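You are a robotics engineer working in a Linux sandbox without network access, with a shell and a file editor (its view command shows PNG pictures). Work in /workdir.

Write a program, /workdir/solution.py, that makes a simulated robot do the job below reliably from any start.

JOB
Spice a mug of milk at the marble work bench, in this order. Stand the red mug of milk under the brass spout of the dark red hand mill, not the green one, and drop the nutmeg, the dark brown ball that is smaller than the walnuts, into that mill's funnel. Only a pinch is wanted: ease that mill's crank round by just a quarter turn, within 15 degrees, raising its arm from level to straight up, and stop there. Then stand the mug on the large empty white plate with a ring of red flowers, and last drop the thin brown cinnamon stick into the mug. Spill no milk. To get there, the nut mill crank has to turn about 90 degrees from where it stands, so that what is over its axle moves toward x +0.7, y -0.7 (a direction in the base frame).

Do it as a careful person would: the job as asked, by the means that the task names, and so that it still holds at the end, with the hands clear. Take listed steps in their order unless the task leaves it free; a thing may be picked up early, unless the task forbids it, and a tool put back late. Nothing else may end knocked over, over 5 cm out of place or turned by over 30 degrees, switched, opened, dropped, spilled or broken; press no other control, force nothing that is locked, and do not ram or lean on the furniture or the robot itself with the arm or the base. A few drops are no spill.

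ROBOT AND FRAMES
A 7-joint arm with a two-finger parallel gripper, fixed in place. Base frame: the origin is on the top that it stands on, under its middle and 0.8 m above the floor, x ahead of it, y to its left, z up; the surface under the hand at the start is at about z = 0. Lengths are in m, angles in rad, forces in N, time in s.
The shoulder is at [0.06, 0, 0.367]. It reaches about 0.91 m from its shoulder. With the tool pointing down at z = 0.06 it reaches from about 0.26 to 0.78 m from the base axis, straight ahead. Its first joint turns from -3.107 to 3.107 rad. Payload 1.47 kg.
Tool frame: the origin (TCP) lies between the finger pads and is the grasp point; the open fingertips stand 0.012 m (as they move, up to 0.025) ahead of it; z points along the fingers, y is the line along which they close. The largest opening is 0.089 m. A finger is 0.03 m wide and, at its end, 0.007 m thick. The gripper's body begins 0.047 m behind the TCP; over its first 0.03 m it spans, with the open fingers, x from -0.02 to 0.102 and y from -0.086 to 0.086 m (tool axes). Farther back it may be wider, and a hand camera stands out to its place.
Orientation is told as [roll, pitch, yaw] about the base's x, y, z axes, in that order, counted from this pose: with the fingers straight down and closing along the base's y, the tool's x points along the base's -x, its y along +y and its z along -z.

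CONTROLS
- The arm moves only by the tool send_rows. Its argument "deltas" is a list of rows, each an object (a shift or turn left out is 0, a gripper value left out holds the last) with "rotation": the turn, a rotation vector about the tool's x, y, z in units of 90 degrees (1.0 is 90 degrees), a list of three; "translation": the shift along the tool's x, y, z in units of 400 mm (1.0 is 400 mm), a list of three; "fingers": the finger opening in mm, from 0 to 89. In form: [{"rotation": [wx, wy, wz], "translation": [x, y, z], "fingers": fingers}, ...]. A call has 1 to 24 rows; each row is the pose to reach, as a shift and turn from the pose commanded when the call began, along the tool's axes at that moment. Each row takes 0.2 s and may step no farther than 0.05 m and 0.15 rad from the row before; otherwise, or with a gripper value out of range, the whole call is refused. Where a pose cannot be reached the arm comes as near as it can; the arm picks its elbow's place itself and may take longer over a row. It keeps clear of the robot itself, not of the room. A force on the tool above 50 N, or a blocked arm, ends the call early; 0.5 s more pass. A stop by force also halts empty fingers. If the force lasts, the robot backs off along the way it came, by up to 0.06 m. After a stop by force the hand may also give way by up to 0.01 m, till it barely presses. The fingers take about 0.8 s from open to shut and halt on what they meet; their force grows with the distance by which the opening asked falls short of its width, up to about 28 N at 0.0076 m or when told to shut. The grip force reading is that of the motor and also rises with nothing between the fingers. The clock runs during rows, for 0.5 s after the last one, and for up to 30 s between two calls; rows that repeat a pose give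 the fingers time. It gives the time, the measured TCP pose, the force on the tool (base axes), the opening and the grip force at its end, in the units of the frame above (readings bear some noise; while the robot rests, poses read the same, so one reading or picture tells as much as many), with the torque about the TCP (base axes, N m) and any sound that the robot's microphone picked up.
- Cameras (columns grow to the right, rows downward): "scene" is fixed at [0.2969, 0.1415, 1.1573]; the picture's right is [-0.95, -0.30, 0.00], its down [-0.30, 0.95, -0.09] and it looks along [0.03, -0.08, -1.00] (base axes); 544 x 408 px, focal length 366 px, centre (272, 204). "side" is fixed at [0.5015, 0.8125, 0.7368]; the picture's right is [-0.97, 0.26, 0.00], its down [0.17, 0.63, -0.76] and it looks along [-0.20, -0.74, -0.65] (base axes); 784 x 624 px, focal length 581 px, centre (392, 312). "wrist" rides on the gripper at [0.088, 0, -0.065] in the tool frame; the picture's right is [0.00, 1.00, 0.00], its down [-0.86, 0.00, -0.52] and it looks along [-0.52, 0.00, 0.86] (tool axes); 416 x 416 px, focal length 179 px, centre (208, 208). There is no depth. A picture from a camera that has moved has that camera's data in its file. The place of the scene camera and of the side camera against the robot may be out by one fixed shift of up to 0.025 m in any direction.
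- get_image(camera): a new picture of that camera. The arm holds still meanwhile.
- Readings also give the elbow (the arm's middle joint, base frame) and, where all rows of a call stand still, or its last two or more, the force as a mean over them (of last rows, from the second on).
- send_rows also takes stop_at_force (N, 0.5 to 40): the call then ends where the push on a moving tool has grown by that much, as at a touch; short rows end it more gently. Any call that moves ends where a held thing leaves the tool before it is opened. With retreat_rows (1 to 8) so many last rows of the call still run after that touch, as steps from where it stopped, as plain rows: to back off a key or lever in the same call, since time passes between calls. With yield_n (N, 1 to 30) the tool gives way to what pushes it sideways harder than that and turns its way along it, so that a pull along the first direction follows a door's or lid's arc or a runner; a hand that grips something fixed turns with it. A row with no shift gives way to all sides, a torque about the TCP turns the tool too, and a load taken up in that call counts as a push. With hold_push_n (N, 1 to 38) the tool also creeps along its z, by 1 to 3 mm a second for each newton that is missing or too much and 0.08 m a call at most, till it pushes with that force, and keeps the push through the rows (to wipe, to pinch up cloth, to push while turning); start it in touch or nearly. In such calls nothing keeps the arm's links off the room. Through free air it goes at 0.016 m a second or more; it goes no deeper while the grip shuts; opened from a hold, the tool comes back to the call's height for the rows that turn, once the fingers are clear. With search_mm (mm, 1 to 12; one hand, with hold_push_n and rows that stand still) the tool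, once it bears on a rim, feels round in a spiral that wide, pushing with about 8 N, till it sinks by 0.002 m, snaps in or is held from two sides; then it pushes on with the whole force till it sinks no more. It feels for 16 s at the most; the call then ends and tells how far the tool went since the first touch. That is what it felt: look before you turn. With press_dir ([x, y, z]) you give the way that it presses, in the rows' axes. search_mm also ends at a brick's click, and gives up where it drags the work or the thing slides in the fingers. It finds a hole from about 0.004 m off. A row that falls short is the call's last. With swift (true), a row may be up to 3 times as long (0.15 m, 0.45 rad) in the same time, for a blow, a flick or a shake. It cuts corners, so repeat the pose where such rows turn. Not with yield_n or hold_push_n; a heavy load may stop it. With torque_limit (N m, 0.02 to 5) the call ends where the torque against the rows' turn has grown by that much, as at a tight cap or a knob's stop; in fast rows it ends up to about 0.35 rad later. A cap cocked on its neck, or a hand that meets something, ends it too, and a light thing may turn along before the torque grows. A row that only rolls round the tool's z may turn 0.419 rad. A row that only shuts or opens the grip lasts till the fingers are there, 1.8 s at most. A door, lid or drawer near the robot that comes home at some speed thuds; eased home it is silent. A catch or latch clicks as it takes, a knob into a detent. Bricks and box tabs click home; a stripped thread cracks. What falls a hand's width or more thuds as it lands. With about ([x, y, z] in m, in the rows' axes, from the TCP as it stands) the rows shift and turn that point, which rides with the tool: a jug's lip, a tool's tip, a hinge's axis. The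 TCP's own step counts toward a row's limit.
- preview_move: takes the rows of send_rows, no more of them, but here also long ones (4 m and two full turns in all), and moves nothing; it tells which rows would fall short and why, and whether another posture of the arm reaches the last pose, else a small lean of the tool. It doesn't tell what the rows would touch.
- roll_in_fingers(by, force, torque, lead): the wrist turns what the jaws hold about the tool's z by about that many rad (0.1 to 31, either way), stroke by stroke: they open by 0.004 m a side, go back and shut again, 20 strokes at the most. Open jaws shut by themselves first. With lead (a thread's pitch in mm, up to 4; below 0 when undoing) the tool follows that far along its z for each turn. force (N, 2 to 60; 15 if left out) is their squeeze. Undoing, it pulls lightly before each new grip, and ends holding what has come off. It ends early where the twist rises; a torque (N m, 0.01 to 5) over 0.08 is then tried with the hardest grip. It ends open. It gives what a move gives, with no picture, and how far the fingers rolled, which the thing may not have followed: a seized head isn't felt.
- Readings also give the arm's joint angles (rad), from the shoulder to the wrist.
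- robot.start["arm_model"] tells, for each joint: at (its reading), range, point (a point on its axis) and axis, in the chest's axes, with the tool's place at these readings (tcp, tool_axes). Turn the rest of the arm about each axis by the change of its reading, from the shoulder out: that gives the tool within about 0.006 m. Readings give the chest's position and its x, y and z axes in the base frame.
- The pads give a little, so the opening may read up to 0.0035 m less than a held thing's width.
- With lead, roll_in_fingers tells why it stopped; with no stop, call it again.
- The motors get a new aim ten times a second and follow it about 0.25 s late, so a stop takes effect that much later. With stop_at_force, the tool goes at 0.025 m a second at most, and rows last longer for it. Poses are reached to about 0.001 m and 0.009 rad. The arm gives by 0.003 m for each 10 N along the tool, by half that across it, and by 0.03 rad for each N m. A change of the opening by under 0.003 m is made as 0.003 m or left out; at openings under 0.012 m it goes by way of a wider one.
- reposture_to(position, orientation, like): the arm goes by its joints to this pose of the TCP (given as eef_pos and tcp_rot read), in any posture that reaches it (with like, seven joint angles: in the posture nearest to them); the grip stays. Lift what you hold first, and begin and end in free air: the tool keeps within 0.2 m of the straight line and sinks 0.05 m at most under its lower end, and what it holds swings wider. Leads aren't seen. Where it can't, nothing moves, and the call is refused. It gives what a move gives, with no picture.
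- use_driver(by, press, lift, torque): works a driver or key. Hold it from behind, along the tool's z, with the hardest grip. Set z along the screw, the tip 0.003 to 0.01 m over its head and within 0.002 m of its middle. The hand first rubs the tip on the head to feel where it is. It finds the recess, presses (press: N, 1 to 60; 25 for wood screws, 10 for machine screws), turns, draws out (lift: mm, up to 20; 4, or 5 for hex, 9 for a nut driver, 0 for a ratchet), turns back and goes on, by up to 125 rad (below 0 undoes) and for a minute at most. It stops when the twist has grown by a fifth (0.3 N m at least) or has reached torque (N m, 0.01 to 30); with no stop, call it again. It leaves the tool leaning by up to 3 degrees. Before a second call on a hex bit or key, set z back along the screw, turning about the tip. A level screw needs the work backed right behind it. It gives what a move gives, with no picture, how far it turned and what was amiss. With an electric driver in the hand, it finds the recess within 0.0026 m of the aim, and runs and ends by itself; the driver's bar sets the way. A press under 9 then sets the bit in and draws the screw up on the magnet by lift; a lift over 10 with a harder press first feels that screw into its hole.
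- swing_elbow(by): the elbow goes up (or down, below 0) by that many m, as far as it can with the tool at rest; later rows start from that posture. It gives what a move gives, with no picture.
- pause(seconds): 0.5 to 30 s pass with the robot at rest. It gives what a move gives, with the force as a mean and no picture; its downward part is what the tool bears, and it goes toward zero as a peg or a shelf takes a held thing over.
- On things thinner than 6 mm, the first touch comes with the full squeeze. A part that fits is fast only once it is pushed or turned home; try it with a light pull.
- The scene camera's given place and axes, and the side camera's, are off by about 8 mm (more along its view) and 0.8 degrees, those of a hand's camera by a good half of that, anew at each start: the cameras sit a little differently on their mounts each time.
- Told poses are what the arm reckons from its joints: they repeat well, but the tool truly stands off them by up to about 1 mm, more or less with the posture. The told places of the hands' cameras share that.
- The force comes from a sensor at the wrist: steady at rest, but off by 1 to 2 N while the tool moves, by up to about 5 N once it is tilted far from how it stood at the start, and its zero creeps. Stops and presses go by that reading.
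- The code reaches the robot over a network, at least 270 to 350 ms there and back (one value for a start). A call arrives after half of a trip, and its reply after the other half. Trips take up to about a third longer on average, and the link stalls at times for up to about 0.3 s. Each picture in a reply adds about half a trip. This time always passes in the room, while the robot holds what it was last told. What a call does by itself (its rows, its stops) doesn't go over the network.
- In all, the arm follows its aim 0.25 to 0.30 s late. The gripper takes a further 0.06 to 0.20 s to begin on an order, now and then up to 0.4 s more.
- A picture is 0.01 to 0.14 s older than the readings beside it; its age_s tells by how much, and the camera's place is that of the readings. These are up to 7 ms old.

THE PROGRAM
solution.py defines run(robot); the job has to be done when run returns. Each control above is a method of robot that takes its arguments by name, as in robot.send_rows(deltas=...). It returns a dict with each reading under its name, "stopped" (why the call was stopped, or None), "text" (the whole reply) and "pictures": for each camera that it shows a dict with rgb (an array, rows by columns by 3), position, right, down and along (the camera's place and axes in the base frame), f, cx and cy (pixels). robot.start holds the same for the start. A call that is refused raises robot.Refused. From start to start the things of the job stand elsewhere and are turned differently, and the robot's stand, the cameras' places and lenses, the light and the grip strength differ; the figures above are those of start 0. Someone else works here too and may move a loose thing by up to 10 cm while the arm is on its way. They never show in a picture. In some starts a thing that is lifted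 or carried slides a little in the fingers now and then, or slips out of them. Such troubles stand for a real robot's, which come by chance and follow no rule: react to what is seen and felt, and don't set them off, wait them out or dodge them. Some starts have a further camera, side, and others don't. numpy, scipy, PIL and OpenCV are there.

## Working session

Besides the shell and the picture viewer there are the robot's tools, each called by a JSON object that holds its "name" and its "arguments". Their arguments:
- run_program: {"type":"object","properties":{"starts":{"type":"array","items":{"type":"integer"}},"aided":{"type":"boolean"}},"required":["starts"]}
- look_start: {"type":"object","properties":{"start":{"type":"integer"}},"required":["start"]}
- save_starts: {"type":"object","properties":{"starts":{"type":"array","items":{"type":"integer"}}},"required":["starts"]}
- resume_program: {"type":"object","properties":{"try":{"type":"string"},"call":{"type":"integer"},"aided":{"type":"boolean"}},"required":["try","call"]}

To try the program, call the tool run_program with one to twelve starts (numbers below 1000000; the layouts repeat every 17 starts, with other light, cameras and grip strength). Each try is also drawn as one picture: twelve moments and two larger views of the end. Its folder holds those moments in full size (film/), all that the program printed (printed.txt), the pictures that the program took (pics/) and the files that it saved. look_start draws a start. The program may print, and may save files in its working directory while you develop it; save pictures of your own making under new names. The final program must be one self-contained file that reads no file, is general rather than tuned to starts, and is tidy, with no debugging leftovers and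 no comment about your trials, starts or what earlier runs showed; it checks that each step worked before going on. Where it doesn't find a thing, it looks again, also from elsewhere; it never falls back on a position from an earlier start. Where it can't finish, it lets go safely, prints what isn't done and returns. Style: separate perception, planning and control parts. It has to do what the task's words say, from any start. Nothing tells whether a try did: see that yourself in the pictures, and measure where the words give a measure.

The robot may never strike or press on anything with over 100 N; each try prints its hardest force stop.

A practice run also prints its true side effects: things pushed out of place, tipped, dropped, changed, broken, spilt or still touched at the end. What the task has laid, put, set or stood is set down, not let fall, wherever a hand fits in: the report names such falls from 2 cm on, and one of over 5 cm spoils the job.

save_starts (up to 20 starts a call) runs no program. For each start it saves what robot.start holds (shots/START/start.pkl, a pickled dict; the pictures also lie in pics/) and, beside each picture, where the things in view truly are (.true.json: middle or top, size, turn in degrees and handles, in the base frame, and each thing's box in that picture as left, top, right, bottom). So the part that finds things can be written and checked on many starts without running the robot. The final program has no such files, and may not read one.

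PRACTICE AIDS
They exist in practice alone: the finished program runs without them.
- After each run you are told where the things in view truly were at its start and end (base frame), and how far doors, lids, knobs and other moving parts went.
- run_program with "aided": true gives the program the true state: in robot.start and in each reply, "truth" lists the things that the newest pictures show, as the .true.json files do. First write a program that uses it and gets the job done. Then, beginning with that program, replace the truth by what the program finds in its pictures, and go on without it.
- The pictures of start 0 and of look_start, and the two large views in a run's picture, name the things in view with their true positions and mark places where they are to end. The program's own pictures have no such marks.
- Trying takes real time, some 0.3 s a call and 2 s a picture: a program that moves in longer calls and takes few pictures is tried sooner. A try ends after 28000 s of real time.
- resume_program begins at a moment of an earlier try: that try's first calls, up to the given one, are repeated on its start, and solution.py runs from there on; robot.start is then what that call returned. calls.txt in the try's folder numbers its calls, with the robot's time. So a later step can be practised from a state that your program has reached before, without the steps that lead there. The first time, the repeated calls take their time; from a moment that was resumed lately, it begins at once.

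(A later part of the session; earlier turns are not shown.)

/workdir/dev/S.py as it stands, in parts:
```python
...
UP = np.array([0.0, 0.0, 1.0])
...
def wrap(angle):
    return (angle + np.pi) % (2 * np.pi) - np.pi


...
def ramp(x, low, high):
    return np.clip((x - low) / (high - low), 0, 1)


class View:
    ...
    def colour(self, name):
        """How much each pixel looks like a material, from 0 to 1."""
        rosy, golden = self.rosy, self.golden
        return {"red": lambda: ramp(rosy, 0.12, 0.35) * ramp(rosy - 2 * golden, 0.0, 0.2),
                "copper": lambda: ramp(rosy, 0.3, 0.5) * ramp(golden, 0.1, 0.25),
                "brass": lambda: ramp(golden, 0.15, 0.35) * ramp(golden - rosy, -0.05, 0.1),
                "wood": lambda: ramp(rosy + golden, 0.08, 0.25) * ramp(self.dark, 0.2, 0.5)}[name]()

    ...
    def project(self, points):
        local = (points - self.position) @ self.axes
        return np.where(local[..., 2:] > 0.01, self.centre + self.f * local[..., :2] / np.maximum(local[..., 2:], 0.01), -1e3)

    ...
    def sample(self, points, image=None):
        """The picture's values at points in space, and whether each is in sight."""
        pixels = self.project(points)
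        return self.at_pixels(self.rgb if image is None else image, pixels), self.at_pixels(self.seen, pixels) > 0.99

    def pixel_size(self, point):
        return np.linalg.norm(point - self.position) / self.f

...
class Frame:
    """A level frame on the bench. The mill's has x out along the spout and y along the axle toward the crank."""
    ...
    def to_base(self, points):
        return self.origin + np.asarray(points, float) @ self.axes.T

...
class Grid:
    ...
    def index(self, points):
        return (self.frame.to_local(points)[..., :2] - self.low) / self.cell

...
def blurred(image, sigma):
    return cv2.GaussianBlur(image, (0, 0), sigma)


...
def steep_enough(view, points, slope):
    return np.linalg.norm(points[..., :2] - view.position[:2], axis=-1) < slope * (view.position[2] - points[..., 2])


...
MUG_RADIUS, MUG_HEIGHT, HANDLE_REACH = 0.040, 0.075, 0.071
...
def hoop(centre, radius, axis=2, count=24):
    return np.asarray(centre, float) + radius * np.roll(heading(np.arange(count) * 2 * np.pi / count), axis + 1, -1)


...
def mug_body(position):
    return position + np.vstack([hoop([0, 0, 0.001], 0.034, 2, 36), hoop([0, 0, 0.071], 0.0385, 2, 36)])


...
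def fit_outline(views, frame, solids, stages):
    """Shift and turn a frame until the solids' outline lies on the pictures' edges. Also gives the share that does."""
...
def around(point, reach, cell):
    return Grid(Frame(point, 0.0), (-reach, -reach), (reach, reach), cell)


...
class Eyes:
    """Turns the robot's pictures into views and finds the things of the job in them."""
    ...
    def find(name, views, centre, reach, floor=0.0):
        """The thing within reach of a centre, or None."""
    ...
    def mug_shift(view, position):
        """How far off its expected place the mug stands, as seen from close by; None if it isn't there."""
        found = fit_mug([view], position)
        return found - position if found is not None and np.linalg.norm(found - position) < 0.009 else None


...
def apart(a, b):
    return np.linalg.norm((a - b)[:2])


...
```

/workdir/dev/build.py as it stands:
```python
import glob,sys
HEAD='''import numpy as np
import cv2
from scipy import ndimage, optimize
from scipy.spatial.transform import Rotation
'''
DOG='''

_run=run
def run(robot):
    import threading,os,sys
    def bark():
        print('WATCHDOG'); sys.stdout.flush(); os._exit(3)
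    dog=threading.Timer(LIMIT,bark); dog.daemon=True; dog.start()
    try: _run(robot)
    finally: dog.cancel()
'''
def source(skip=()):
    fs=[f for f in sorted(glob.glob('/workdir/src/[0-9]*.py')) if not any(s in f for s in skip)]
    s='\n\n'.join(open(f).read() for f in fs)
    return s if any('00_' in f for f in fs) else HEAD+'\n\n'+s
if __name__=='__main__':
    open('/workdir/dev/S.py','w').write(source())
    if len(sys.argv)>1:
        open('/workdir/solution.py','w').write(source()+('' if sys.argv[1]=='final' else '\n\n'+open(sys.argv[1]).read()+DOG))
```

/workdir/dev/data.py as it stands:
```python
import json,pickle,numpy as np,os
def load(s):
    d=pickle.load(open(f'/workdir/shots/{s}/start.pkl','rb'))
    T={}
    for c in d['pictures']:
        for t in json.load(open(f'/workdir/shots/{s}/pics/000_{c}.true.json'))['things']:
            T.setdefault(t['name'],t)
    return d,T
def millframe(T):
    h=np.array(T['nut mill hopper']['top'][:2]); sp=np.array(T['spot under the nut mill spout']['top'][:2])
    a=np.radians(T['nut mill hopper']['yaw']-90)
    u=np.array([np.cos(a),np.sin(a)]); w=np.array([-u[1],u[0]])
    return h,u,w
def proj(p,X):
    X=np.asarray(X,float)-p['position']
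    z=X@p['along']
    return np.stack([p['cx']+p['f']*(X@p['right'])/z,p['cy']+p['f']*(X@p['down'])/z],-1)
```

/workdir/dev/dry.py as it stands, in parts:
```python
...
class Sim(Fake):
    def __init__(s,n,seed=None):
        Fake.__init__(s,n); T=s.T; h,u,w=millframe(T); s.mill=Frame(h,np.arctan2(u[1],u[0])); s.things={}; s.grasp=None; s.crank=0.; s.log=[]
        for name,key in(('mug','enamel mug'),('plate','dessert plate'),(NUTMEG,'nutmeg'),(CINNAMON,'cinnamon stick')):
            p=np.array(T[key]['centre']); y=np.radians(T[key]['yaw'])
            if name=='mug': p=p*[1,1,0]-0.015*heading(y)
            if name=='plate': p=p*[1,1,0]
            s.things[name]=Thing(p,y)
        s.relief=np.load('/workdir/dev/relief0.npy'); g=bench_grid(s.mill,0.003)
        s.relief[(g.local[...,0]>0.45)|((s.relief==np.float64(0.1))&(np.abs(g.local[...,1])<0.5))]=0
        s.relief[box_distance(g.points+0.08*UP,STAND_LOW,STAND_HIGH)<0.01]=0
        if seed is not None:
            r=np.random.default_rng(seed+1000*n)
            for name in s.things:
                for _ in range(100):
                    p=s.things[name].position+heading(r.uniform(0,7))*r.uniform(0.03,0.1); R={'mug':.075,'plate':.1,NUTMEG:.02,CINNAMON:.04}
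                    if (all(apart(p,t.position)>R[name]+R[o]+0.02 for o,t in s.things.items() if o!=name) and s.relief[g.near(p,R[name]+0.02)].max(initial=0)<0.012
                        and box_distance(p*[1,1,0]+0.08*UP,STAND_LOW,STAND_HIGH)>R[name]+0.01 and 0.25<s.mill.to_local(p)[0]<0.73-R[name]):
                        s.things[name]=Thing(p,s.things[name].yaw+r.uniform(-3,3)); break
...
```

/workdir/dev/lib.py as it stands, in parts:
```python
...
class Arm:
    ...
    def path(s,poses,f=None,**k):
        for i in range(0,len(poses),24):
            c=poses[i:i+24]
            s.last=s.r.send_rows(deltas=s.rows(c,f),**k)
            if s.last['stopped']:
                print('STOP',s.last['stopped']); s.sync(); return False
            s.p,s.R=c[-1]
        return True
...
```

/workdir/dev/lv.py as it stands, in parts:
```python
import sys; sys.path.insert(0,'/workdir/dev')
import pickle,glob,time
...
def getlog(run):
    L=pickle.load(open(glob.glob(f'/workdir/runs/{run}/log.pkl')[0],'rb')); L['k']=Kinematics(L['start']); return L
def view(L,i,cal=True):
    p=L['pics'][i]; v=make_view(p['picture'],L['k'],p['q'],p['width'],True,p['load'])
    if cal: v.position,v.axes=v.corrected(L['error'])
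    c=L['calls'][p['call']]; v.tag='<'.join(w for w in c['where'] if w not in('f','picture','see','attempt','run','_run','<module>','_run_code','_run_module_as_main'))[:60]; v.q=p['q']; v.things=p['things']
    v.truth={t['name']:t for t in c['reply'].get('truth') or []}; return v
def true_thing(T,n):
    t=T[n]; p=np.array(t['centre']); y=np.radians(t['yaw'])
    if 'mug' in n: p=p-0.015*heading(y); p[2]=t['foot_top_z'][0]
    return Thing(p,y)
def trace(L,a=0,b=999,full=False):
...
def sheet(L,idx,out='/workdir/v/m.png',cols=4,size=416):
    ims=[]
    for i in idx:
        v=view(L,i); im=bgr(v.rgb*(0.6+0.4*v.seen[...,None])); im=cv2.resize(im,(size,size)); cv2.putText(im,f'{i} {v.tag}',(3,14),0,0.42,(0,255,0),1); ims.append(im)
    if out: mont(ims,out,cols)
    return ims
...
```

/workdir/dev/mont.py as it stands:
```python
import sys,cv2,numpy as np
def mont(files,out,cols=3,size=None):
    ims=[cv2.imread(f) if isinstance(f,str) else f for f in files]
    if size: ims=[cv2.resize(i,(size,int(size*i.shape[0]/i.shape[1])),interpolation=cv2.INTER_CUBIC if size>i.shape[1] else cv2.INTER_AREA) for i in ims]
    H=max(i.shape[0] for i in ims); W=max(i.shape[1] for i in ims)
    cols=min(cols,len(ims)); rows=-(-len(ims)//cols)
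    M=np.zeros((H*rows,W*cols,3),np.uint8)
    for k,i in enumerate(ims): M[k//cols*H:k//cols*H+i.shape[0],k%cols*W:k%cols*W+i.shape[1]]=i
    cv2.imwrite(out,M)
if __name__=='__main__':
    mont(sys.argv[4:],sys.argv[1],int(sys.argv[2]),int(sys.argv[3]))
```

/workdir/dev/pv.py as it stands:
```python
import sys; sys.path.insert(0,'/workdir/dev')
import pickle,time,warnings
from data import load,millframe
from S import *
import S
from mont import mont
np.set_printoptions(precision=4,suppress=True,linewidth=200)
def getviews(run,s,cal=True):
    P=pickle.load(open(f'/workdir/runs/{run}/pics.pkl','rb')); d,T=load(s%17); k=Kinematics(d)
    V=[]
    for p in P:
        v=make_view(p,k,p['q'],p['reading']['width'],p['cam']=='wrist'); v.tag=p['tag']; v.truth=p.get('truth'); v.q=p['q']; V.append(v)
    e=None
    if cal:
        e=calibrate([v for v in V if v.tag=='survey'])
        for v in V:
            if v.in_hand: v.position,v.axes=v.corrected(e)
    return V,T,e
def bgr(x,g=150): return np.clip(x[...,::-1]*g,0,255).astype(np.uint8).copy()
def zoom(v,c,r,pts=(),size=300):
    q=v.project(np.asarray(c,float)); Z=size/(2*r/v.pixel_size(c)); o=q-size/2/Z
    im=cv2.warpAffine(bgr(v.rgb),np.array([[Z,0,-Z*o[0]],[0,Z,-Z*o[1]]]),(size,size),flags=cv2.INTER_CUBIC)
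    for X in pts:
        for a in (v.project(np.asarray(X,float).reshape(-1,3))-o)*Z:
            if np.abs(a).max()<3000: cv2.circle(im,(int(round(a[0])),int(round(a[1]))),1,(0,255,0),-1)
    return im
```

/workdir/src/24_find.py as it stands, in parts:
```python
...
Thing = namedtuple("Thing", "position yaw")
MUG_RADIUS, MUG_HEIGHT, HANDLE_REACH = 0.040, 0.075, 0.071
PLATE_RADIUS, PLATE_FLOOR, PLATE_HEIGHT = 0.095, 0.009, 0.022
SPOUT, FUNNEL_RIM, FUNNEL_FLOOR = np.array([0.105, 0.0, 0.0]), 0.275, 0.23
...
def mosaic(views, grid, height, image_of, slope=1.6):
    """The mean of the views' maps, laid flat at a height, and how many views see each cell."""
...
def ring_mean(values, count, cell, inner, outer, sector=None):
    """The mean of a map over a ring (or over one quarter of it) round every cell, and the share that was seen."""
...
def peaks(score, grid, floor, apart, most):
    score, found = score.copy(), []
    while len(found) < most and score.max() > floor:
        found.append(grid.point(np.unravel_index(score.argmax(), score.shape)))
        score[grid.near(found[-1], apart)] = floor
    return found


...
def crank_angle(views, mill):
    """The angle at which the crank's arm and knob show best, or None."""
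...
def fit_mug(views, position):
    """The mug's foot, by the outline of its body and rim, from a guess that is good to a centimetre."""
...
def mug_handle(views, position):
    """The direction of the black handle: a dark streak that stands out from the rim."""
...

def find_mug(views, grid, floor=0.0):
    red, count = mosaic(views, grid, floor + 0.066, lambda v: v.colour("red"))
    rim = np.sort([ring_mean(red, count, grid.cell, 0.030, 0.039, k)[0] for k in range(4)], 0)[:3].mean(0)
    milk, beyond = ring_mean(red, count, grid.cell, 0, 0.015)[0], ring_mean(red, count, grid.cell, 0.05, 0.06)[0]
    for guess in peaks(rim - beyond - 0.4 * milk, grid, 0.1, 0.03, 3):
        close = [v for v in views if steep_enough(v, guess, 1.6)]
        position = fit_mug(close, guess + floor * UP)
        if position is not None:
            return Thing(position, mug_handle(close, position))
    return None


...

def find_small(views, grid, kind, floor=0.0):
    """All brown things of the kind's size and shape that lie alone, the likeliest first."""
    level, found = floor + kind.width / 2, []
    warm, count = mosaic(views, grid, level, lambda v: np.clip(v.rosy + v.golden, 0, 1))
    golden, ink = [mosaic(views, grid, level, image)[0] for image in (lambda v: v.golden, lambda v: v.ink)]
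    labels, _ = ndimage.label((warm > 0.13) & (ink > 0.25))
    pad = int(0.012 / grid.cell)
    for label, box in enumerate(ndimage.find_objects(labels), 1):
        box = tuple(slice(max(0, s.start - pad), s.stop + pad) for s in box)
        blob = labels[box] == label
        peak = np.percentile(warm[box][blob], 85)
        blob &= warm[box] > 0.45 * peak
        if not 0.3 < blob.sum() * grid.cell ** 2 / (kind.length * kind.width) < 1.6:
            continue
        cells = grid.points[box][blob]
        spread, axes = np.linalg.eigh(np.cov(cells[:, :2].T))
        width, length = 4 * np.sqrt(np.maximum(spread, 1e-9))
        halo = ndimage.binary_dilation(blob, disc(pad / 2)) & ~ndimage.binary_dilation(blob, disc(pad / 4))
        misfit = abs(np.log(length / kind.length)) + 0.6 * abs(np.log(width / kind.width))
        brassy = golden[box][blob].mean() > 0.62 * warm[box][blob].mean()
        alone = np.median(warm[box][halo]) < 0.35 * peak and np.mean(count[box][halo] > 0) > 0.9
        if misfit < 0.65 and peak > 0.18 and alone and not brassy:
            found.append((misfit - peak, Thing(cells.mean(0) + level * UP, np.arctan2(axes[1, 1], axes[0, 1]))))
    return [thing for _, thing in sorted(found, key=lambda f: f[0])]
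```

View /workdir/runs/006_start3/film/06_73s.png

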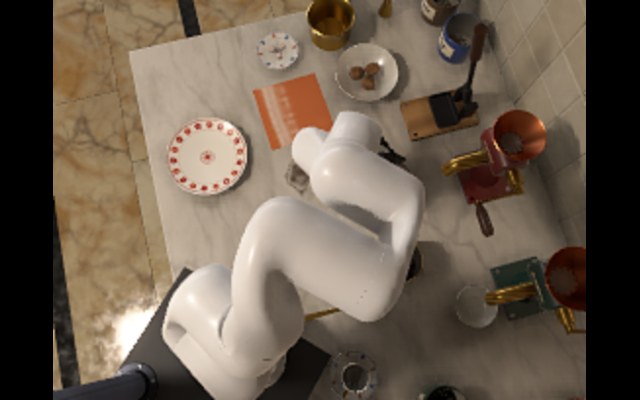

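```bash
cd /workdir; for s in 1 5 6 7 8 12 16; do echo == $s; python3 dev/lv.py 006_start$s | grep -E "pick|let_drop|REFUSED" | grep -v PIC | head -14| cut -c1-150; tail -4 runs/006_start$s/printed.txt | cut -c1-250; done; ls runs/006_start1 runs/005_start0; grep -n "grip\|fingers" dev/exp2.py | head -20
```

```text
== 1
31 pick<nutmeg_to_funnel t86 p[ 0.394 -0.014  0.128] w89.0 g0 F[ 0.6 -0.3  0.2] q[ 0.04  0.04 -0.04  2.67 -0.26  0.52 -0.82] dq0.03 
33 follow<pick<nutmeg_to_funnel t89 p[ 0.391 -0.023  0.056] w49.9 g0 F[ 0.2 -0.2  0.6] 
34 feel<pick<nutmeg_to_funnel t91 p[ 0.387 -0.026  0.029] w49.9 g0 F[ 0.2 -0.1  0.3] 
35 grip<pick<nutmeg_to_funnel t93 p[ 0.387 -0.026  0.028] w18.9 g27 F[-0.3  0.   0.6] 
36 follow<pick<nutmeg_to_funnel t95 p[ 0.394 -0.015  0.118] w18.2 g28 F[ 0.2 -0.2  0.2] 
39 follow<let_drop<nutmeg_to_funnel t102 p[ 0.643 -0.221  0.275] w18.2 g28 F[ 0.  -1.1  1. ] 
40 grip<let_drop<nutmeg_to_funnel t104 p[ 0.643 -0.221  0.275] w33.9 g0 F[-0.3 -1.3  1.1] 
41 follow<let_drop<nutmeg_to_funnel t106 p[ 0.638 -0.214  0.367] w33.9 g0 F[-0.3 -0.8  0.9] 
42 grip<let_drop<nutmeg_to_funnel t108 p[ 0.638 -0.214  0.367] w89.0 g0 F[-0.3 -1.1  1. ] 
Trouble: the mug's handle is not to be seen.
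Trouble: the mug's handle is not to be seen.
Not done: stand the mug on the plate; drop the cinnamon stick into the mug.
wall 539 calls 66 pics 19
== 5
32 pick<nutmeg_to_funnel t91 p[0.357 0.174 0.127] w88.3 g0 F[0.3 0.  0.2] q[ 0.45  0.04  0.08  2.7  -0.01  0.41 -1.17] dq0.04 
34 follow<pick<nutmeg_to_funnel t95 p[0.357 0.176 0.054] w49.6 g0 F[ 0.2 -0.4  0.2] 
35 feel<pick<nutmeg_to_funnel t97 p[0.356 0.176 0.027] w49.6 g0 F[ 0.4 -0.3  0.6] 
36 grip<pick<nutmeg_to_funnel t98 p[0.355 0.176 0.027] w15.2 g28 F[ 0.3 -0.2  0.6] 
37 follow<pick<nutmeg_to_funnel t101 p[0.356 0.176 0.117] w14.9 g28 F[0.2 0.1 0.5] 
40 follow<let_drop<nutmeg_to_funnel t108 p[ 0.645 -0.221  0.273] w14.9 g28 F[ 0.4 -0.2  0.5] 
41 grip<let_drop<nutmeg_to_funnel t109 p[ 0.645 -0.221  0.274] w33.5 g0 F[0.4 0.  0.2] 
42 follow<let_drop<nutmeg_to_funnel t112 p[ 0.639 -0.215  0.366] w33.5 g0 F[0.4 0.  0.3] 
43 grip<let_drop<nutmeg_to_funnel t114 p[ 0.639 -0.215  0.366] w88.7 g0 F[ 0.4 -0.1  0.4] 
85 pick<cinnamon_to_mug t199 p[0.441 0.596 0.234] w88.3 g0 F[0.  0.1 0.3] q[ 0.46  0.71  0.56  1.69  1.34  0.36 -1.78] dq0.02 
86 pick<cinnamon_to_mug t202 p[0.204 0.233 0.129] w88.3 g0 F[ 0.5 -0.1  0.3] q[ 0.28  0.43  0.95  2.4   2.51 -0.66 -1.34] dq0.05 
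88 follow<pick<cinnamon_to_mug t205 p[0.204 0.227 0.056] w43.7 g0 F[ 0.5 -0.1  0.6] 
89 feel<pick<cinnamon_to_mug t207 p[0.204 0.225 0.029] w43.7 g0 F[0.6 0.2 0.2] 
90 grip<pick<cinnamon_to_mug t208 p[0.205 0.225 0.032] w2.5 g24 F[ 1.  -0.4  9.3] 
Trouble: no free way to take the cinnamon stick.
Trouble: no free way to take the cinnamon stick.
Not done: drop the cinnamon stick into the mug.
wall 912 calls 107 pics 29
== 6
27 pick<nutmeg_to_funnel t86 p[ 0.42  -0.381  0.127] w88.8 g0 F[-0.1  0.5  0. ] q[-1.08  1.02  0.56  1.2   2.6  -1.06  0.69] dq0.01 
29 follow<pick<nutmeg_to_funnel t89 p[ 0.419 -0.382  0.056] w50.1 g0 F[ 0.1  0.2 -0.2] 
30 feel<pick<nutmeg_to_funnel t91 p[ 0.42  -0.382  0.026] w50.1 g0 F[ 0.2  0.  -0.2] 
31 grip<pick<nutmeg_to_funnel t93 p[ 0.42  -0.382  0.026] w14.4 g28 F[ 0.1 -0.1  0. ] 
32 follow<pick<nutmeg_to_funnel t95 p[ 0.421 -0.382  0.117] w14.0 g28 F[ 0.3  0.2 -0.3] 
33 nutmeg_to_funnel REFUSED it found no way there; nothing moved [-0.669  0.591  0.503  1.567  1.465 -0.18  -0.069] [ 0.744 -0.289  0.351]
34 look_at<locate<known<pick<nutmeg_to_funnel t98 p[ 0.139 -0.417  0.234] w14.0 g28 F[0.2 0.4 0.2] q[-1.42  0.38  0.31  1.88  2.62 -0.9  -0.46] dq0.02
35 look_at<locate<known<pick<nutmeg_to_funnel t101 p[-0.081 -0.228  0.266] w14.0 g28 F[ 0.2  0.3 -0.1] q[-1.8  -0.27  0.1   2.57  2.65 -0.76 -1.61] dq
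37 look_at<locate<known<pick<nutmeg_to_funnel t103 p[-0.192 -0.251  0.185] w14.0 g28 F[0.1 0.4 0.3] q[-1.92  0.09 -0.1   2.45  2.42 -0.44 -1.65] dq0.0
39 pick<nutmeg_to_funnel t106 p[-0.193 -0.268  0.128] w14.0 g28 F[0.1 0.1 0. ] q[-2.47  0.51  0.37  2.06  2.63 -0.7  -0.96] dq0.01 
41 look_at<locate<pick<nutmeg_to_funnel t108 p[-0.195 -0.265  0.185] w14.0 g28 F[ 0.4  0.2 -0.3] q[-2.26  0.46  0.29  2.02  2.51 -0.94 -0.75] dq0.03 
43 look_at<locate<pick<nutmeg_to_funnel t110 p[-0.205 -0.256  0.274] w14.0 g28 F[ 0.1  0.2 -0.5] q[-2.39  0.37  0.34  1.86  2.65 -1.2  -0.76] dq0.05 
45 look_at<locate<pick<nutmeg_to_funnel REFUSED it found no way there; nothing moved [-2.364  0.119  0.057  2.104  1.502 -0.034 -1.494] [-0.408 -0.39 
46 pick<nutmeg_to_funnel t113 p[-0.197 -0.271  0.128] w14.0 g27 F[ 0.2  0.  -0.1] q[-2.54  0.56  0.44  2.    2.61 -0.77 -0.71] dq0.02 
Trouble: the robot refused a move (it found no way there; nothing moved).
Trouble: the robot refused a move (it found no way there; nothing moved).
Not done: drop the nutmeg into the funnel; turn the crank by a quarter turn; stand the mug on the plate; drop the cinnamon stick into the mug.
wall 396 calls 55 pics 18
== 7
33 pick<nutmeg_to_funnel t77 p[ 0.534 -0.061  0.19 ] w88.9 g0 F[-0.1  0.5  0.5] q[-0.27  0.15 -0.04  2.48 -1.34 -0.05 -0.26] dq0.05 
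34 pick<nutmeg_to_funnel t79 p[ 0.265 -0.077  0.126] w88.9 g0 F[-0.4  0.3  0. ] q[-0.18  0.33 -0.6   2.52 -2.52 -0.69  0.16] dq0.00 
36 follow<pick<nutmeg_to_funnel t82 p[ 0.262 -0.056  0.056] w50.0 g0 F[0.  0.7 0. ] 
37 feel<pick<nutmeg_to_funnel t84 p[ 0.263 -0.048  0.031] w50.0 g0 F[-0.4  0.3  0.6] 
38 grip<pick<nutmeg_to_funnel t85 p[ 0.264 -0.048  0.03 ] w14.8 g28 F[0.1 0.6 0.5] 
39 follow<pick<nutmeg_to_funnel t88 p[ 0.265 -0.071  0.116] w14.8 g28 F[0.1 0.2 0.1] 
41 nutmeg_to_funnel REFUSED it found no way there; nothing moved [-0.051  0.171 -0.258  1.883 -0.3    0.668  0.686] [ 0.636 -0.211  0.37 ]
42 look_at<locate<known<pick<nutmeg_to_funnel t92 p[0.158 0.25  0.262] w14.4 g28 F[0.1 0.3 0. ] q[ 0.42 -0.12  0.3   2.47 -2.58 -0.9   1.13] dq0.01 
44 look_at<locate<known<pick<nutmeg_to_funnel t95 p[0.369 0.288 0.181] w14.4 g28 F[0.  0.1 0. ] q[ 0.45  0.28  0.04  2.18 -2.51 -0.48  1.78] dq0.05 
Trouble: no free way to take the nutmeg.
Trouble: no free way to take the nutmeg.
Not done: drop the nutmeg into the funnel; turn the crank by a quarter turn; stand the mug on the plate; drop the cinnamon stick into the mug.
wall 286 calls 46 pics 13
== 8
31 pick<nutmeg_to_funnel t92 p[0.32  0.255 0.126] w88.5 g0 F[ 0.1 -0.3  0. ] q[ 1.27  0.54 -0.66  2.09 -2.62 -0.68 -0.54] dq0.04 
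33 follow<pick<nutmeg_to_funnel t95 p[0.318 0.257 0.055] w50.3 g0 F[ 0.2 -0.1  0.1] 
34 feel<pick<nutmeg_to_funnel t97 p[0.32  0.256 0.027] w50.3 g0 F[ 0.2 -0.1  0. ] 
35 grip<pick<nutmeg_to_funnel t99 p[0.32  0.256 0.027] w19.5 g23 F[ 0.  -0.1 -0.1] 
36 follow<pick<nutmeg_to_funnel t101 p[0.319 0.256 0.117] w19.5 g23 F[-0.1 -0.4 -0.2] 
37 nutmeg_to_funnel REFUSED it found no way there; nothing moved [ 0.979  0.359 -0.641  1.851 -1.55   0.328 -1.373] [0.698 0.24  0.374]
38 look_at<locate<known<pick<nutmeg_to_funnel t105 p[0.16  0.252 0.262] w19.9 g24 F[ 0.3  0.  -0.2] q[ 1.86  0.12 -1.1   2.3  -2.63 -1.06  0.7 ] dq0.0
40 look_at<locate<known<pick<nutmeg_to_funnel t109 p[0.453 0.49  0.182] w19.9 g22 F[ 0.  -0.4  0.2] q[ 1.21  1.   -0.78  1.18 -2.18 -0.91  2.4 ] dq0.0
Trouble: no free way to take the nutmeg.
Trouble: no free way to take the nutmeg.
Not done: drop the nutmeg into the funnel; turn the crank by a quarter turn; stand the mug on the plate; drop the cinnamon stick into the mug.
wall 315 calls 42 pics 13
== 12
33 pick<nutmeg_to_funnel t92 p[0.558 0.092 0.162] w88.9 g0 F[0.3 0.4 0.2] q[-0.31  0.32  0.6   2.4   1.06 -0.05 -0.64] dq0.02 
34 pick<nutmeg_to_funnel t95 p[0.28  0.092 0.128] w88.9 g0 F[0.4 0.1 0.4] q[-0.31  0.38  0.93  2.48  2.56 -0.66  0.24] dq0.02 
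36 follow<pick<nutmeg_to_funnel t98 p[0.274 0.084 0.056] w49.9 g0 F[ 0.1  0.3 -0.3] 
37 feel<pick<nutmeg_to_funnel t100 p[0.271 0.081 0.029] w49.9 g0 F[ 0.1  0.4 -0.1] 
38 grip<pick<nutmeg_to_funnel t102 p[0.271 0.082 0.029] w15.1 g28 F[ 0.1  0.2 -0.2] 
39 follow<pick<nutmeg_to_funnel t104 p[0.279 0.09  0.118] w15.1 g28 F[ 0.1  0.2 -0.6] 
40 nutmeg_to_funnel REFUSED it found no way there; nothing moved [-0.494  0.059  0.684  2.355  1.485  0.055  0.338] [0.589 0.042 0.273]
41 look_at<locate<known<pick<nutmeg_to_funnel t108 p[0.136 0.269 0.25 ] w15.1 g28 F[ 0.2  0.1 -0.2] q[-0.14  0.45  1.82  2.38  2.5  -1.   -1.05] dq0.0
43 look_at<locate<known<pick<nutmeg_to_funnel t110 p[0.214 0.287 0.261] w14.8 g28 F[-0.1  0.6 -0.1] q[-0.23  0.4   1.86  2.45  2.17 -1.   -1.12] dq0.0
45 look_at<locate<known<pick<nutmeg_to_funnel REFUSED it found no way there; nothing moved [ 0.059  0.551  1.227  2.097  0.99  -0.246 -0.887] [0.368 0
Trouble: no free way to take the nutmeg.
Trouble: no free way to take the nutmeg.
Not done: drop the nutmeg into the funnel; turn the crank by a quarter turn; stand the mug on the plate; drop the cinnamon stick into the mug.
wall 326 calls 46 pics 13
== 16
30 pick<nutmeg_to_funnel t94 p[ 0.328 -0.112  0.125] w88.8 g0 F[ 0.8 -0.3 -0.3] q[-1.88  0.48  1.4   2.59 -0.61  0.89 -2.64] dq0.01 
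32 follow<pick<nutmeg_to_funnel t97 p[ 0.308 -0.102  0.057] w49.9 g0 F[ 0.5  0.2 -0.1] 
33 feel<pick<nutmeg_to_funnel t99 p[ 0.302 -0.1    0.03 ] w49.9 g0 F[ 0.7 -0.4 -0.1] 
34 grip<pick<nutmeg_to_funnel t101 p[ 0.302 -0.1    0.03 ] w14.4 g28 F[ 0.3 -0.2  0. ] 
35 follow<pick<nutmeg_to_funnel t103 p[ 0.323 -0.109  0.117] w14.1 g28 F[ 0.1 -0.5 -0.5] 
38 follow<let_drop<nutmeg_to_funnel t111 p[ 0.299 -0.61   0.278] w14.1 g28 F[-0.1 -0.4 -0.2] 
39 grip<let_drop<nutmeg_to_funnel t113 p[ 0.298 -0.61   0.278] w33.6 g0 F[-0.2 -0.1 -0.3] 
40 follow<let_drop<nutmeg_to_funnel t115 p[ 0.3   -0.601  0.37 ] w33.6 g0 F[ 0.6  0.  -0.2] 
41 grip<let_drop<nutmeg_to_funnel t117 p[ 0.3   -0.601  0.37 ] w88.8 g0 F[ 0.2 -0.1 -0.2] 
Trouble: the mug's handle is not to be seen.
Trouble: the mug's handle is not to be seen.
Not done: stand the mug on the plate; drop the cinnamon stick into the mug.
wall 577 calls 69 pics 19
runs/005_start0:
calls.txt
film
film.png
pics
pics.pkl
printed.txt
solution.py

runs/006_start1:
calls.txt
film
film.png
log.pkl
pics
printed.txt
solution.py
29:            qn,_=k.solve(qn,a,b); D.append({'translation':(R.T@(a-p)/0.4).tolist(),'rotation':(Rotation.from_matrix(R.T@b).as_rotvec()/np.pi*2).tolist(),**({} if f is None else {'fingers':f})})
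55:    line(cr(0)[0],6,'in',f=45,stop_at_force=6); rows([cr(0)],'close',f=0); pic('crankgrip')
```

```bash
cd /workdir; python3 - <<'E'
import sys; sys.path.insert(0,'dev')
from lv import *
L=getlog('006_start5')
T={t['name']:t for t in L['start']['truth']}
for n in T:
    if 'cinn' in n or 'nutmeg' in n: print(T[n])
trace(L,86,107)
ims=[]
for run in ('006_start1','006_start5','006_start16'):
    L=getlog(run)
    tags=[view(L,i).tag for i in range(len(L['pics']))]
    print(run,list(enumerate(tags))[7:])
    idx=[i for i,t in enumerate(tags) if t.startswith('nutmeg_to') or t.startswith('turn_crank') or t.startswith('read_crank')][:3]
    ims+=sheet(L,idx,None)
mont(ims,'v/m.png',3)
E
```

```text
{'name': 'nutmeg', 'centre': [0.356, 0.176, 0.009], 'size': [0.024, 0.018, 0.018], 'yaw': 112.0, 'tilt': 15, 'foot_top_z': [-0.003, 0.02]}
{'name': 'cinnamon stick', 'centre': [0.201, 0.224, 0.005], 'size': [0.07, 0.011, 0.011], 'yaw': 166.0, 'tilt': 30, 'foot_top_z': [-0.003, 0.013]}
86 pick<cinnamon_to_mug t202 p[0.204 0.233 0.129] w88.3 g0 F[ 0.5 -0.1  0.3] q[ 0.28  0.43  0.95  2.4   2.51 -0.66 -1.34] dq0.05 
87 pick<cinnamon_to_mug PIC
88 follow<pick<cinnamon_to_mug t205 p[0.204 0.227 0.056] w43.7 g0 F[ 0.5 -0.1  0.6] 
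89 feel<pick<cinnamon_to_mug t207 p[0.204 0.225 0.029] w43.7 g0 F[0.6 0.2 0.2] 
90 grip<pick<cinnamon_to_mug t208 p[0.205 0.225 0.032] w2.5 g24 F[ 1.  -0.4  9.3] 
91 grip<recover t211 p[0.205 0.227 0.033] w31.9 g0 F[ 0.4 -0.4  0.6] 
92 follow<recover t213 p[0.205 0.231 0.108] w31.9 g0 F[ 0.4 -0.2  0.3] 
93 grip<recover t215 p[0.205 0.231 0.109] w88.7 g0 F[0.4 0.  0.3] 
94 pick<cinnamon_to_mug t217 p[0.205 0.224 0.127] w88.7 g0 F[0.6 0.1 0.4] q[ 0.2   0.33  0.97  2.48  2.58 -0.54 -1.25] dq0.01 
95 pick<cinnamon_to_mug PIC
96 pick<cinnamon_to_mug t219 p[0.206 0.232 0.126] w88.7 g0 F[0.6 0.  0.6] q[ 0.17  0.38  1.03  2.46  2.5  -0.57 -1.4 ] dq0.05 
97 pick<cinnamon_to_mug PIC
98 follow<pick<cinnamon_to_mug t222 p[0.205 0.232 0.054] w42.8 g0 F[0.5 0.  0.3] 
99 feel<pick<cinnamon_to_mug t224 p[0.206 0.233 0.028] w42.8 g0 F[ 0.7 -0.1  0.5] 
100 grip<pick<cinnamon_to_mug t226 p[0.206 0.232 0.029] w6.5 g28 F[ 0.8 -1.4  5.1] 
101 follow<pick<cinnamon_to_mug t228 p[0.206 0.233 0.115] w5.6 g26 F[0.6 0.  0.1] 
102 cinnamon_to_mug REFUSED it found no way there; nothing moved [ 0.136  0.587  0.653  1.994  1.339  0.372 -2.185] [0.472 0.457 0.19 ]
103 look_at<locate<known<pick<cinnamon_to_mug t230 p[0.162 0.253 0.262] w5.6 g27 F[ 0.7 -0.3  0.3] q[ 0.38  0.19  1.27  2.3   2.57 -1.1  -0.61] dq0.00 
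104 look_at<locate<known<pick<cinnamon_to_mug PIC
105 look_at<locate<known<pick<cinnamon_to_mug t234 p[0.424 0.406 0.178] w5.6 g27 F[ 0.3 -0.2  0.5] q[ 0.35  0.77  0.9   1.75  1.96 -0.82 -1.84] dq0.01 
106 look_at<locate<known<pick<cinnamon_to_mug PIC
006_start1 [(7, 'look_at<survey'), (8, 'take_mug<move_mug<mug_to_mill'), (9, 'look_at<locate<mug_to_mill'), (10, 'pick<nutmeg_to_funnel'), (11, 'nutmeg_to_funnel'), (12, 'turn_crank'), (13, 'read_crank<turn_crank'), (14, 'look_at<locate<take_mug<move_mug<mug_to_plate'), (15, 'look_at<locate<take_mug<move_mug<mug_to_plate'), (16, 'look_at<locate<take_mug<move_mug<mug_to_plate'), (17, 'look_at<locate<take_mug<move_mug<mug_to_plate'), (18, 'look_at<locate<take_mug<move_mug<mug_to_plate')]
006_start5 [(7, 'look_at<survey'), (8, 'take_mug<move_mug<mug_to_mill'), (9, 'look_at<locate<mug_to_mill'), (10, 'pick<nutmeg_to_funnel'), (11, 'nutmeg_to_funnel'), (12, 'turn_crank'), (13, 'read_crank<turn_crank'), (14, 'take_mug<move_mug<mug_to_plate'), (15, 'plate_under_mug<move_mug<mug_to_plate'), (16, 'look_at<locate<mug_to_plate'), (17, 'look_at<locate<mug_to_plate'), (18, 'look_at<locate<mug_to_plate'), (19, 'mug_to_plate'), (20, 'look_at<locate<mug_to_plate'), (21, 'look_at<locate<mug_to_plate'), (22, 'look_at<locate<mug_to_plate'), (23, 'look_at<locate<mug_to_plate'), (24, 'pick<cinnamon_to_mug'), (25, 'pick<cinnamon_to_mug'), (26, 'pick<cinnamon_to_mug'), (27, 'look_at<locate<known<pick<cinnamon_to_mug'), (28, 'look_at<locate<known<pick<cinnamon_to_mug')]
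006_start16 [(7, 'look_at<survey'), (8, 'take_mug<move_mug<mug_to_mill'), (9, 'look_at<locate<mug_to_mill'), (10, 'pick<nutmeg_to_funnel'), (11, 'nutmeg_to_funnel'), (12, 'turn_crank'), (13, 'read_crank<turn_crank'), (14, 'look_at<locate<take_mug<move_mug<mug_to_plate'), (15, 'look_at<locate<take_mug<move_mug<mug_to_plate'), (16, 'look_at<locate<take_mug<move_mug<mug_to_plate'), (17, 'look_at<locate<take_mug<move_mug<mug_to_plate'), (18, 'look_at<locate<take_mug<move_mug<mug_to_plate')]
```

View /workdir/v/m.png

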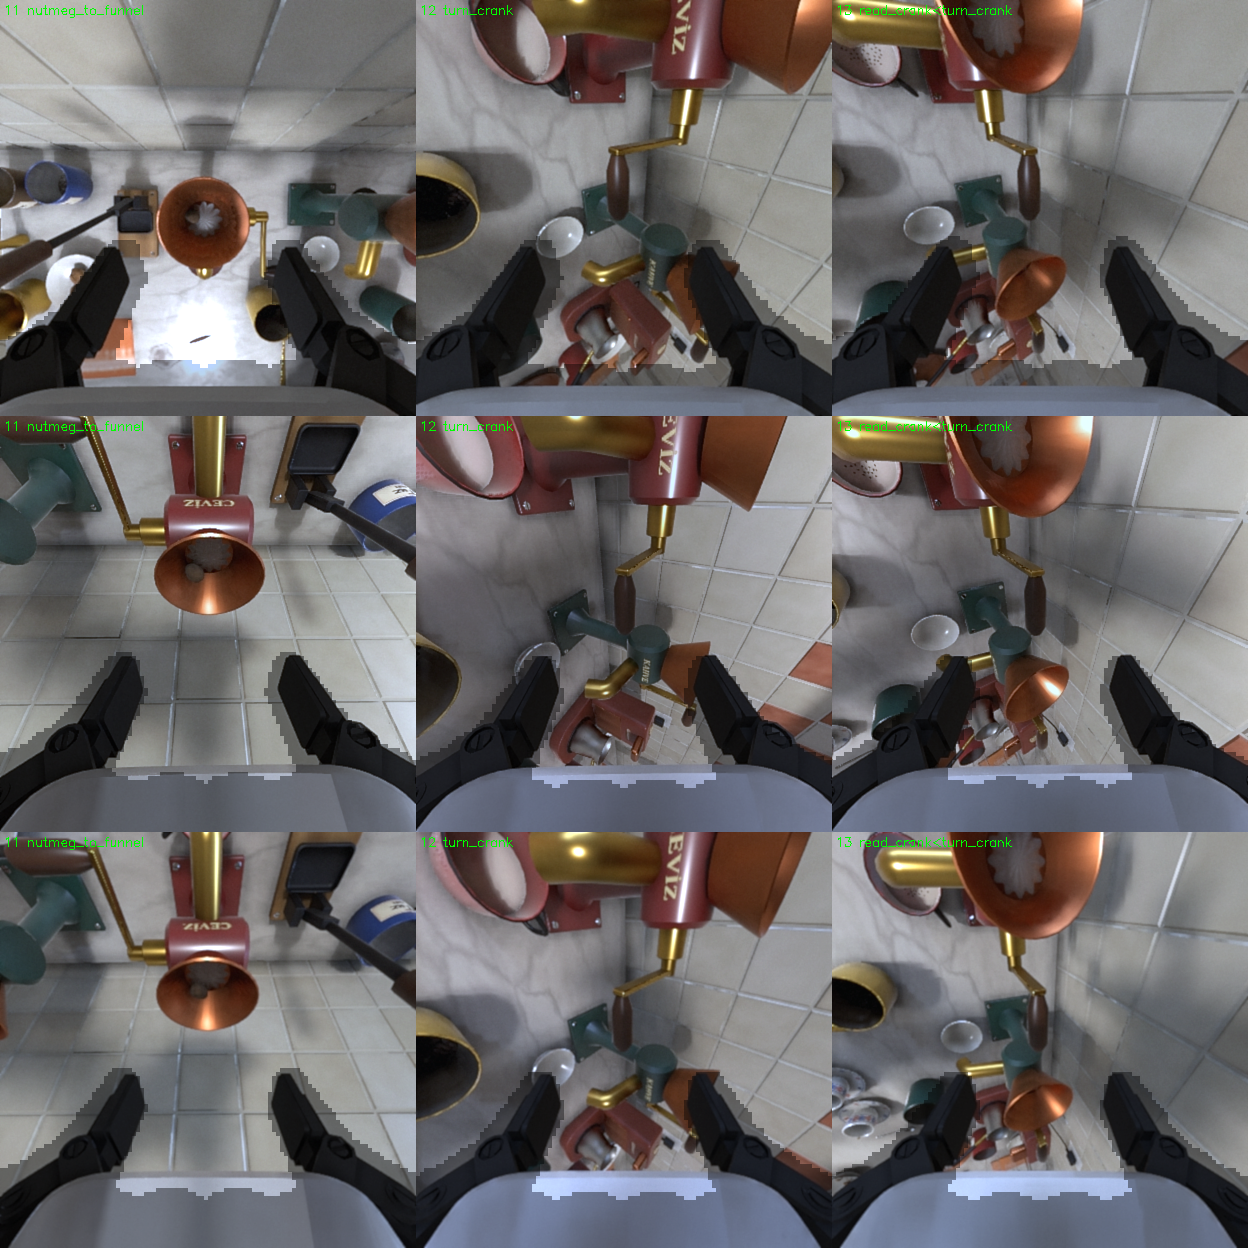

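```bash
cd /workdir; export OMP_NUM_THREADS=1; python3 - <<'E'
import re
s=open('src/24_find.py').read()
old=s[s.index('def find_mug('):s.index('def find_small(')]
new='''def quarters(values, count, cell, inner, outer):
    """The means of a map over the four quarters of a ring round every cell, the lowest first."""
    return np.sort([ring_mean(values, count, cell, inner, outer, k)[0] for k in range(4)], 0)


def find_mug(views, grid, floor=0.0):
    """The mug by its red wall round the white milk."""
    red, count = mosaic(views, grid, floor + 0.066, lambda v: v.colour("red"))
    rim, beyond = quarters(red, count, grid.cell, 0.030, 0.039), quarters(red, count, grid.cell, 0.044, 0.06)
    milk = ring_mean(red, count, grid.cell, 0, 0.015)[0]
    for guess in peaks(rim.mean(0) + rim[1] - beyond[:3].mean(0) - 0.4 * milk, grid, 0.15, 0.015, 5):
        close = [v for v in views if steep_enough(v, guess, 1.6)]
        position = fit_mug(close, guess + floor * UP)
        if position is not None:
            return Thing(position, mug_handle(close, position))
    return None


def find_plate(views, grid):
    """The plate by its ring of red flowers round a white well, in which the mug may stand."""
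    red, count = mosaic(views, grid, 0.017, lambda v: ramp(v.rosy - np.maximum(v.golden, 0), 0.03, 0.3), 3.0)
    pale = mosaic(views, grid, 0.012, lambda v: ramp(v.ink, 0.8, 0.3), 3.0)[0]
    flowers, share = quarters(red, count, grid.cell, 0.068, 0.081), ring_mean(red, count, grid.cell, 0.068, 0.081)[1]
    inside, outside = [quarters(red, count, grid.cell, *radii) for radii in ((0.056, 0.064), (0.095, 0.103))]
    score = np.minimum(flowers[:3].mean(0), 2 * flowers[1]) - inside[:3].mean(0) - outside.mean(0)
    score *= (quarters(pale, count, grid.cell, 0.05, 0.064)[2] > 0.5) & (share > 0.5)
    found = peaks(blurred(score, 0.8), grid, 0.08, 0.1, 1)
    return Thing(found[0], 0.0) if found else None


'''
open('/tmp/old24.py','w').write(s)
s=s.replace(old,new).replace("0.095, 0.009, 0.022","0.095, 0.006, 0.022")
open('src/24_find.py','w').write(s)
E
python3 dev/build.py; cat > /tmp/f.py <<'E'
import sys; sys.path.insert(0,'/workdir/dev')
from lv import *
import lv
for run in sys.argv[1:]:
    L=getlog(run); V=[view(L,i) for i in range(len(L['pics']))]
    sv=[v for v in V if 'survey' in v.tag]; mill=Frame(*L['mill'])
    T0={t['name']:t for t in L['start']['truth']}
    for v in sv: T0.update(v.truth)
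    out=[]
    for n,k in (('mug','enamel mug'),('plate','dessert plate')):
        f=Eyes.find(n,sv,mill.to_base([0.45,-0.05,0]),0.45); t=true_thing(T0,k)
        out.append(f"{n} {None if not f else round(1000*apart(f.position,t.position),1)}")
    print(run,out)
    for i,v in enumerate(V):
        if 'survey' in v.tag: continue
        out=[]
        for n,k in (('mug','enamel mug'),('plate','dessert plate')):
            if k not in v.truth: continue
            t=true_thing(v.truth,k); px=v.project(t.position[None])[0]
            if not (30<px[0]<386 and 30<px[1]<330): continue
            r=[]
            for d in ((0,0,0),(0.0316,0.0417,0)):
                f=Eyes.find(n,[v],t.position*[1,1,0]+d,0.15,0.006*(t.position[2]>0.003 and n=='mug'))
                r.append(None if not f else round(float(1000*apart(f.position,t.position)),1))
            out.append(f"{n} {r} sl{apart(v.position,t.position)/v.position[2]:.1f}"+(f" h{'-' if f.yaw is None else round(np.degrees(wrap(f.yaw-t.yaw)))}" if f and n=='mug' else ''))
        if v.tag.startswith(('turn_crank','read_crank')): out.append(f"shift {Eyes.mug_shift(v,v.things['mug'][0])} crank {crank_angle([v],mill)}")
        if out: print('  ',i,v.tag[:28],out)
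E
(python3 /tmp/f.py 006_start5 006_start1 006_start3 006_start7 > /tmp/a.txt & python3 /tmp/f.py 006_start16 006_start6 006_start8 006_start12 > /tmp/b.txt; wait); cat /tmp/a.txt /tmp/b.txt
```

```text
006_start5 ['mug 1.8', 'plate 2.0']
   8 take_mug<move_mug<mug_to_mil ['mug [None, None] sl1.6']
   9 look_at<locate<mug_to_mill ['mug [1.0, 1.2] sl0.8 h-3']
   12 turn_crank ['shift None crank -0.03490658503988659']
   13 read_crank<turn_crank ['shift None crank 1.53588974175501']
   14 take_mug<move_mug<mug_to_pla ['mug [None, None] sl1.6']
   15 plate_under_mug<move_mug<mug ['mug [None, None] sl1.3', 'plate [2.2, 3.5] sl1.2']
   16 look_at<locate<mug_to_plate ['mug [None, None] sl0.1', 'plate [2.8, 2.3] sl0.1']
   17 look_at<locate<mug_to_plate ['mug [1.1, 1.2] sl0.5 h-1', 'plate [5.1, 3.5] sl0.5']
   18 look_at<locate<mug_to_plate ['mug [None, None] sl0.2', 'plate [4.1, 2.7] sl0.1']
   19 mug_to_plate ['mug [None, None] sl0.2', 'plate [4.1, 2.7] sl0.1']
   20 look_at<locate<mug_to_plate ['mug [None, None] sl0.1', 'plate [4.1, 2.7] sl0.1']
   21 look_at<locate<mug_to_plate ['mug [None, None] sl0.1', 'plate [2.2, 3.5] sl0.1']
   22 look_at<locate<mug_to_plate ['mug [None, None] sl0.1', 'plate [2.2, 2.3] sl0.2']
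   23 look_at<locate<mug_to_plate ['mug [None, None] sl0.1', 'plate [1.4, 0.8] sl0.1']
   28 look_at<locate<known<pick<ci ['mug [1.2, 1.1] sl0.2 h1', 'plate [2.2, 2.3] sl0.2']
006_start1 ['mug 3.0', 'plate 2.3']
   8 take_mug<move_mug<mug_to_mil ['mug [None, None] sl1.5']
   9 look_at<locate<mug_to_mill ['mug [1.3, 1.5] sl0.8 h-']
   11 nutmeg_to_funnel ['mug [None, None] sl0.3']
   12 turn_crank ['mug [None, None] sl0.3', 'shift None crank 0.0']
   13 read_crank<turn_crank ['mug [None, None] sl0.2', 'shift None crank 1.53588974175501']
   14 look_at<locate<take_mug<move ['mug [1.0, 1.1] sl0.8 h-']
   15 look_at<locate<take_mug<move ['mug [1.3, 1.4] sl0.8 h-']
   16 look_at<locate<take_mug<move ['mug [1.3, 1.4] sl0.8 h-']
   17 look_at<locate<take_mug<move ['mug [1.3, 1.1] sl0.8 h-']
   18 look_at<locate<take_mug<move ['mug [1.3, 1.4] sl0.8 h-']
006_start3 ['mug 2.0', 'plate 3.4']
   8 take_mug<move_mug<mug_to_mil ['mug [None, None] sl1.5']
   9 look_at<locate<mug_to_mill ['mug [1.4, 1.6] sl0.7 h-']
   10 look_at<locate<take_mug<move ['mug [1.0, 1.3] sl0.8 h-']
   11 look_at<locate<take_mug<move ['mug [1.6, 1.3] sl0.8 h-']
   12 look_at<locate<take_mug<move ['mug [1.4, 1.6] sl0.8 h-']
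   13 look_at<locate<take_mug<move ['mug [1.4, 1.2] sl0.8 h-']
006_start7 ['mug 0.6', 'plate 1.1']
   8 take_mug<move_mug<mug_to_mil ['mug [None, None] sl1.6']
   9 look_at<locate<mug_to_mill ['mug [1.0, 0.9] sl0.9 h-5']
   11 look_at<locate<known<pick<nu ['plate [4.5, 6.7] sl0.5']
   12 look_at<locate<known<pick<nu ['plate [4.1, 4.5] sl0.4']
006_start16 ['mug 0.6', 'plate 0.5']
   8 take_mug<move_mug<mug_to_mil ['mug [None, None] sl1.7']
   9 look_at<locate<mug_to_mill ['mug [1.5, 1.5] sl0.9 h-']
   10 pick<nutmeg_to_funnel ['plate [5.1, 3.5] sl1.2']
   12 turn_crank ['mug [None, None] sl0.3', 'shift None crank 0.0']
   13 read_crank<turn_crank ['mug [None, None] sl0.1', 'shift None crank 1.5707963267948966']
   14 look_at<locate<take_mug<move ['mug [1.9, 1.9] sl0.8 h-']
   15 look_at<locate<take_mug<move ['mug [1.6, 1.6] sl0.8 h-']
   16 look_at<locate<take_mug<move ['mug [2.0, 1.9] sl0.8 h-']
   17 look_at<locate<take_mug<move ['mug [2.0, 1.9] sl0.8 h-']
   18 look_at<locate<take_mug<move ['mug [2.0, 1.9] sl0.8 h-']
006_start6 ['mug 0.1', 'plate 2.4']
   7 take_mug<move_mug<mug_to_mil ['mug [None, None] sl1.8']
   8 look_at<locate<mug_to_mill ['mug [3.0, 3.1] sl0.9 h0']
   10 look_at<locate<known<pick<nu ['plate [None, None] sl0.9']
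   14 look_at<locate<pick<nutmeg_t ['plate [5.4, 6.8] sl1.0']
006_start8 ['mug 2.8', 'plate 1.6']
   8 take_mug<move_mug<mug_to_mil ['mug [None, None] sl1.5']
   9 look_at<locate<mug_to_mill ['mug [0.7, 0.7] sl0.8 h0']
   10 pick<nutmeg_to_funnel ['plate [2.8, 4.1] sl1.5']
   11 look_at<locate<known<pick<nu ['plate [8.1, 9.4] sl1.0']
   12 look_at<locate<known<pick<nu ['plate [2.2, 2.7] sl0.4']
006_start12 ['mug 2.4', 'plate 3.1']
   8 take_mug<move_mug<mug_to_mil ['mug [None, None] sl1.6']
   9 look_at<locate<mug_to_mill ['mug [3.0, 3.0] sl0.9 h115']
   12 look_at<locate<known<pick<nu ['plate [2.8, 3.5] sl0.6']
```

```bash
cd /workdir; export OMP_NUM_THREADS=1; python3 - <<'E'
import sys; sys.path.insert(0,'/workdir/dev')
from lv import *
ims=[]
for run,idx in (('006_start5',(16,18,28,12,14)),('006_start1',(12,9)),('006_start16',(12,))):
  L=getlog(run)
  for i in idx:
    v=view(L,i); t=true_thing(v.truth,'enamel mug'); position=t.position
    solids = [mug_body(np.zeros(3)), np.vstack([hoop([0, 0, z], MUG_RADIUS, 2, 36) for z in (0.0722, 0.0738)])]
    solids = [s + position[2] * UP for s in solids]
    frame, share = fit_outline([v], Frame(position, 0.0), solids, ((0.012, 0), (0.004, 0), (0.0012, 0)))
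    found = frame.origin + position[2] * UP
    r,s=v.sample(found + hoop([0, 0, 0.062], 0.034), v.colour("red"))
    grid=around(position,0.1,0.003)
    red, count = mosaic([v], grid, position[2] + 0.066, lambda v: v.colour("red"))
    rim, beyond = quarters(red, count, grid.cell, 0.030, 0.039), quarters(red, count, grid.cell, 0.044, 0.06)
    c=tuple(np.round(grid.index(position)).astype(int))
    print(run,i,position,found-position,round(share,2),r[s].mean().round(2),s.mean(),rim[:,c[0],c[1]],beyond[:,c[0],c[1]])
    px=v.project((position+0.05*UP)[None])[0].astype(int); h=int(0.075/v.pixel_size(position+0.05*UP))
    crop=lambda im: cv2.resize(cv2.getRectSubPix(im,(2*h,2*h),tuple(map(float,px))),(300,300))
    ims+= [crop(bgr(v.rgb)),crop(np.uint8(np.dstack([v.colour('red')]*3)*255))]
mont(ims,'v/m.png',4)
E
```

```text
006_start5 16 [0.47  0.492 0.006] [0.001 0.    0.   ] 0.98 0.18 1.0 [0.003 0.143 0.41  0.732] [0.008 0.069 0.181 0.199]
006_start5 18 [0.47  0.492 0.006] [ 0.002 -0.001  0.   ] 0.9 0.28 1.0 [0.004 0.276 0.486 0.922] [0.003 0.079 0.196 0.214]
006_start5 28 [0.47  0.492 0.006] [ 0.001 -0.001  0.   ] 0.8 0.41 1.0 [0.234 0.242 0.625 0.932] [0.    0.106 0.176 0.255]
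006_start5 12 [ 0.577 -0.151  0.   ] [ 0.003 -0.003  0.   ] 0.57 0.76 0.5416666666666666 [0.016 0.561 0.772 1.   ] [0.    0.032 0.622 0.777]
006_start5 14 [ 0.577 -0.151  0.   ] [-0.002  0.003  0.   ] 0.82 0.91 1.0 [-0. -0.  0.  0.] [-0. -0. -0. -0.]
006_start1 12 [ 0.576 -0.152  0.   ] [ 0.008 -0.012  0.   ] 0.38 0.44 0.8333333333333334 [0.16  0.529 0.555 0.559] [0.    0.001 0.185 0.443]
006_start1 9 [ 0.576 -0.152  0.   ] [-0.001  0.     0.   ] 0.87 0.92 1.0 [0.695 0.708 0.947 1.   ] [0.042 0.592 0.685 0.802]
006_start16 12 [ 0.301 -0.515  0.   ] [ 0.    -0.002  0.   ] 0.4 0.69 0.75 [0.277 0.582 0.702 0.73 ] [-0.     0.067  0.1    0.448]
```

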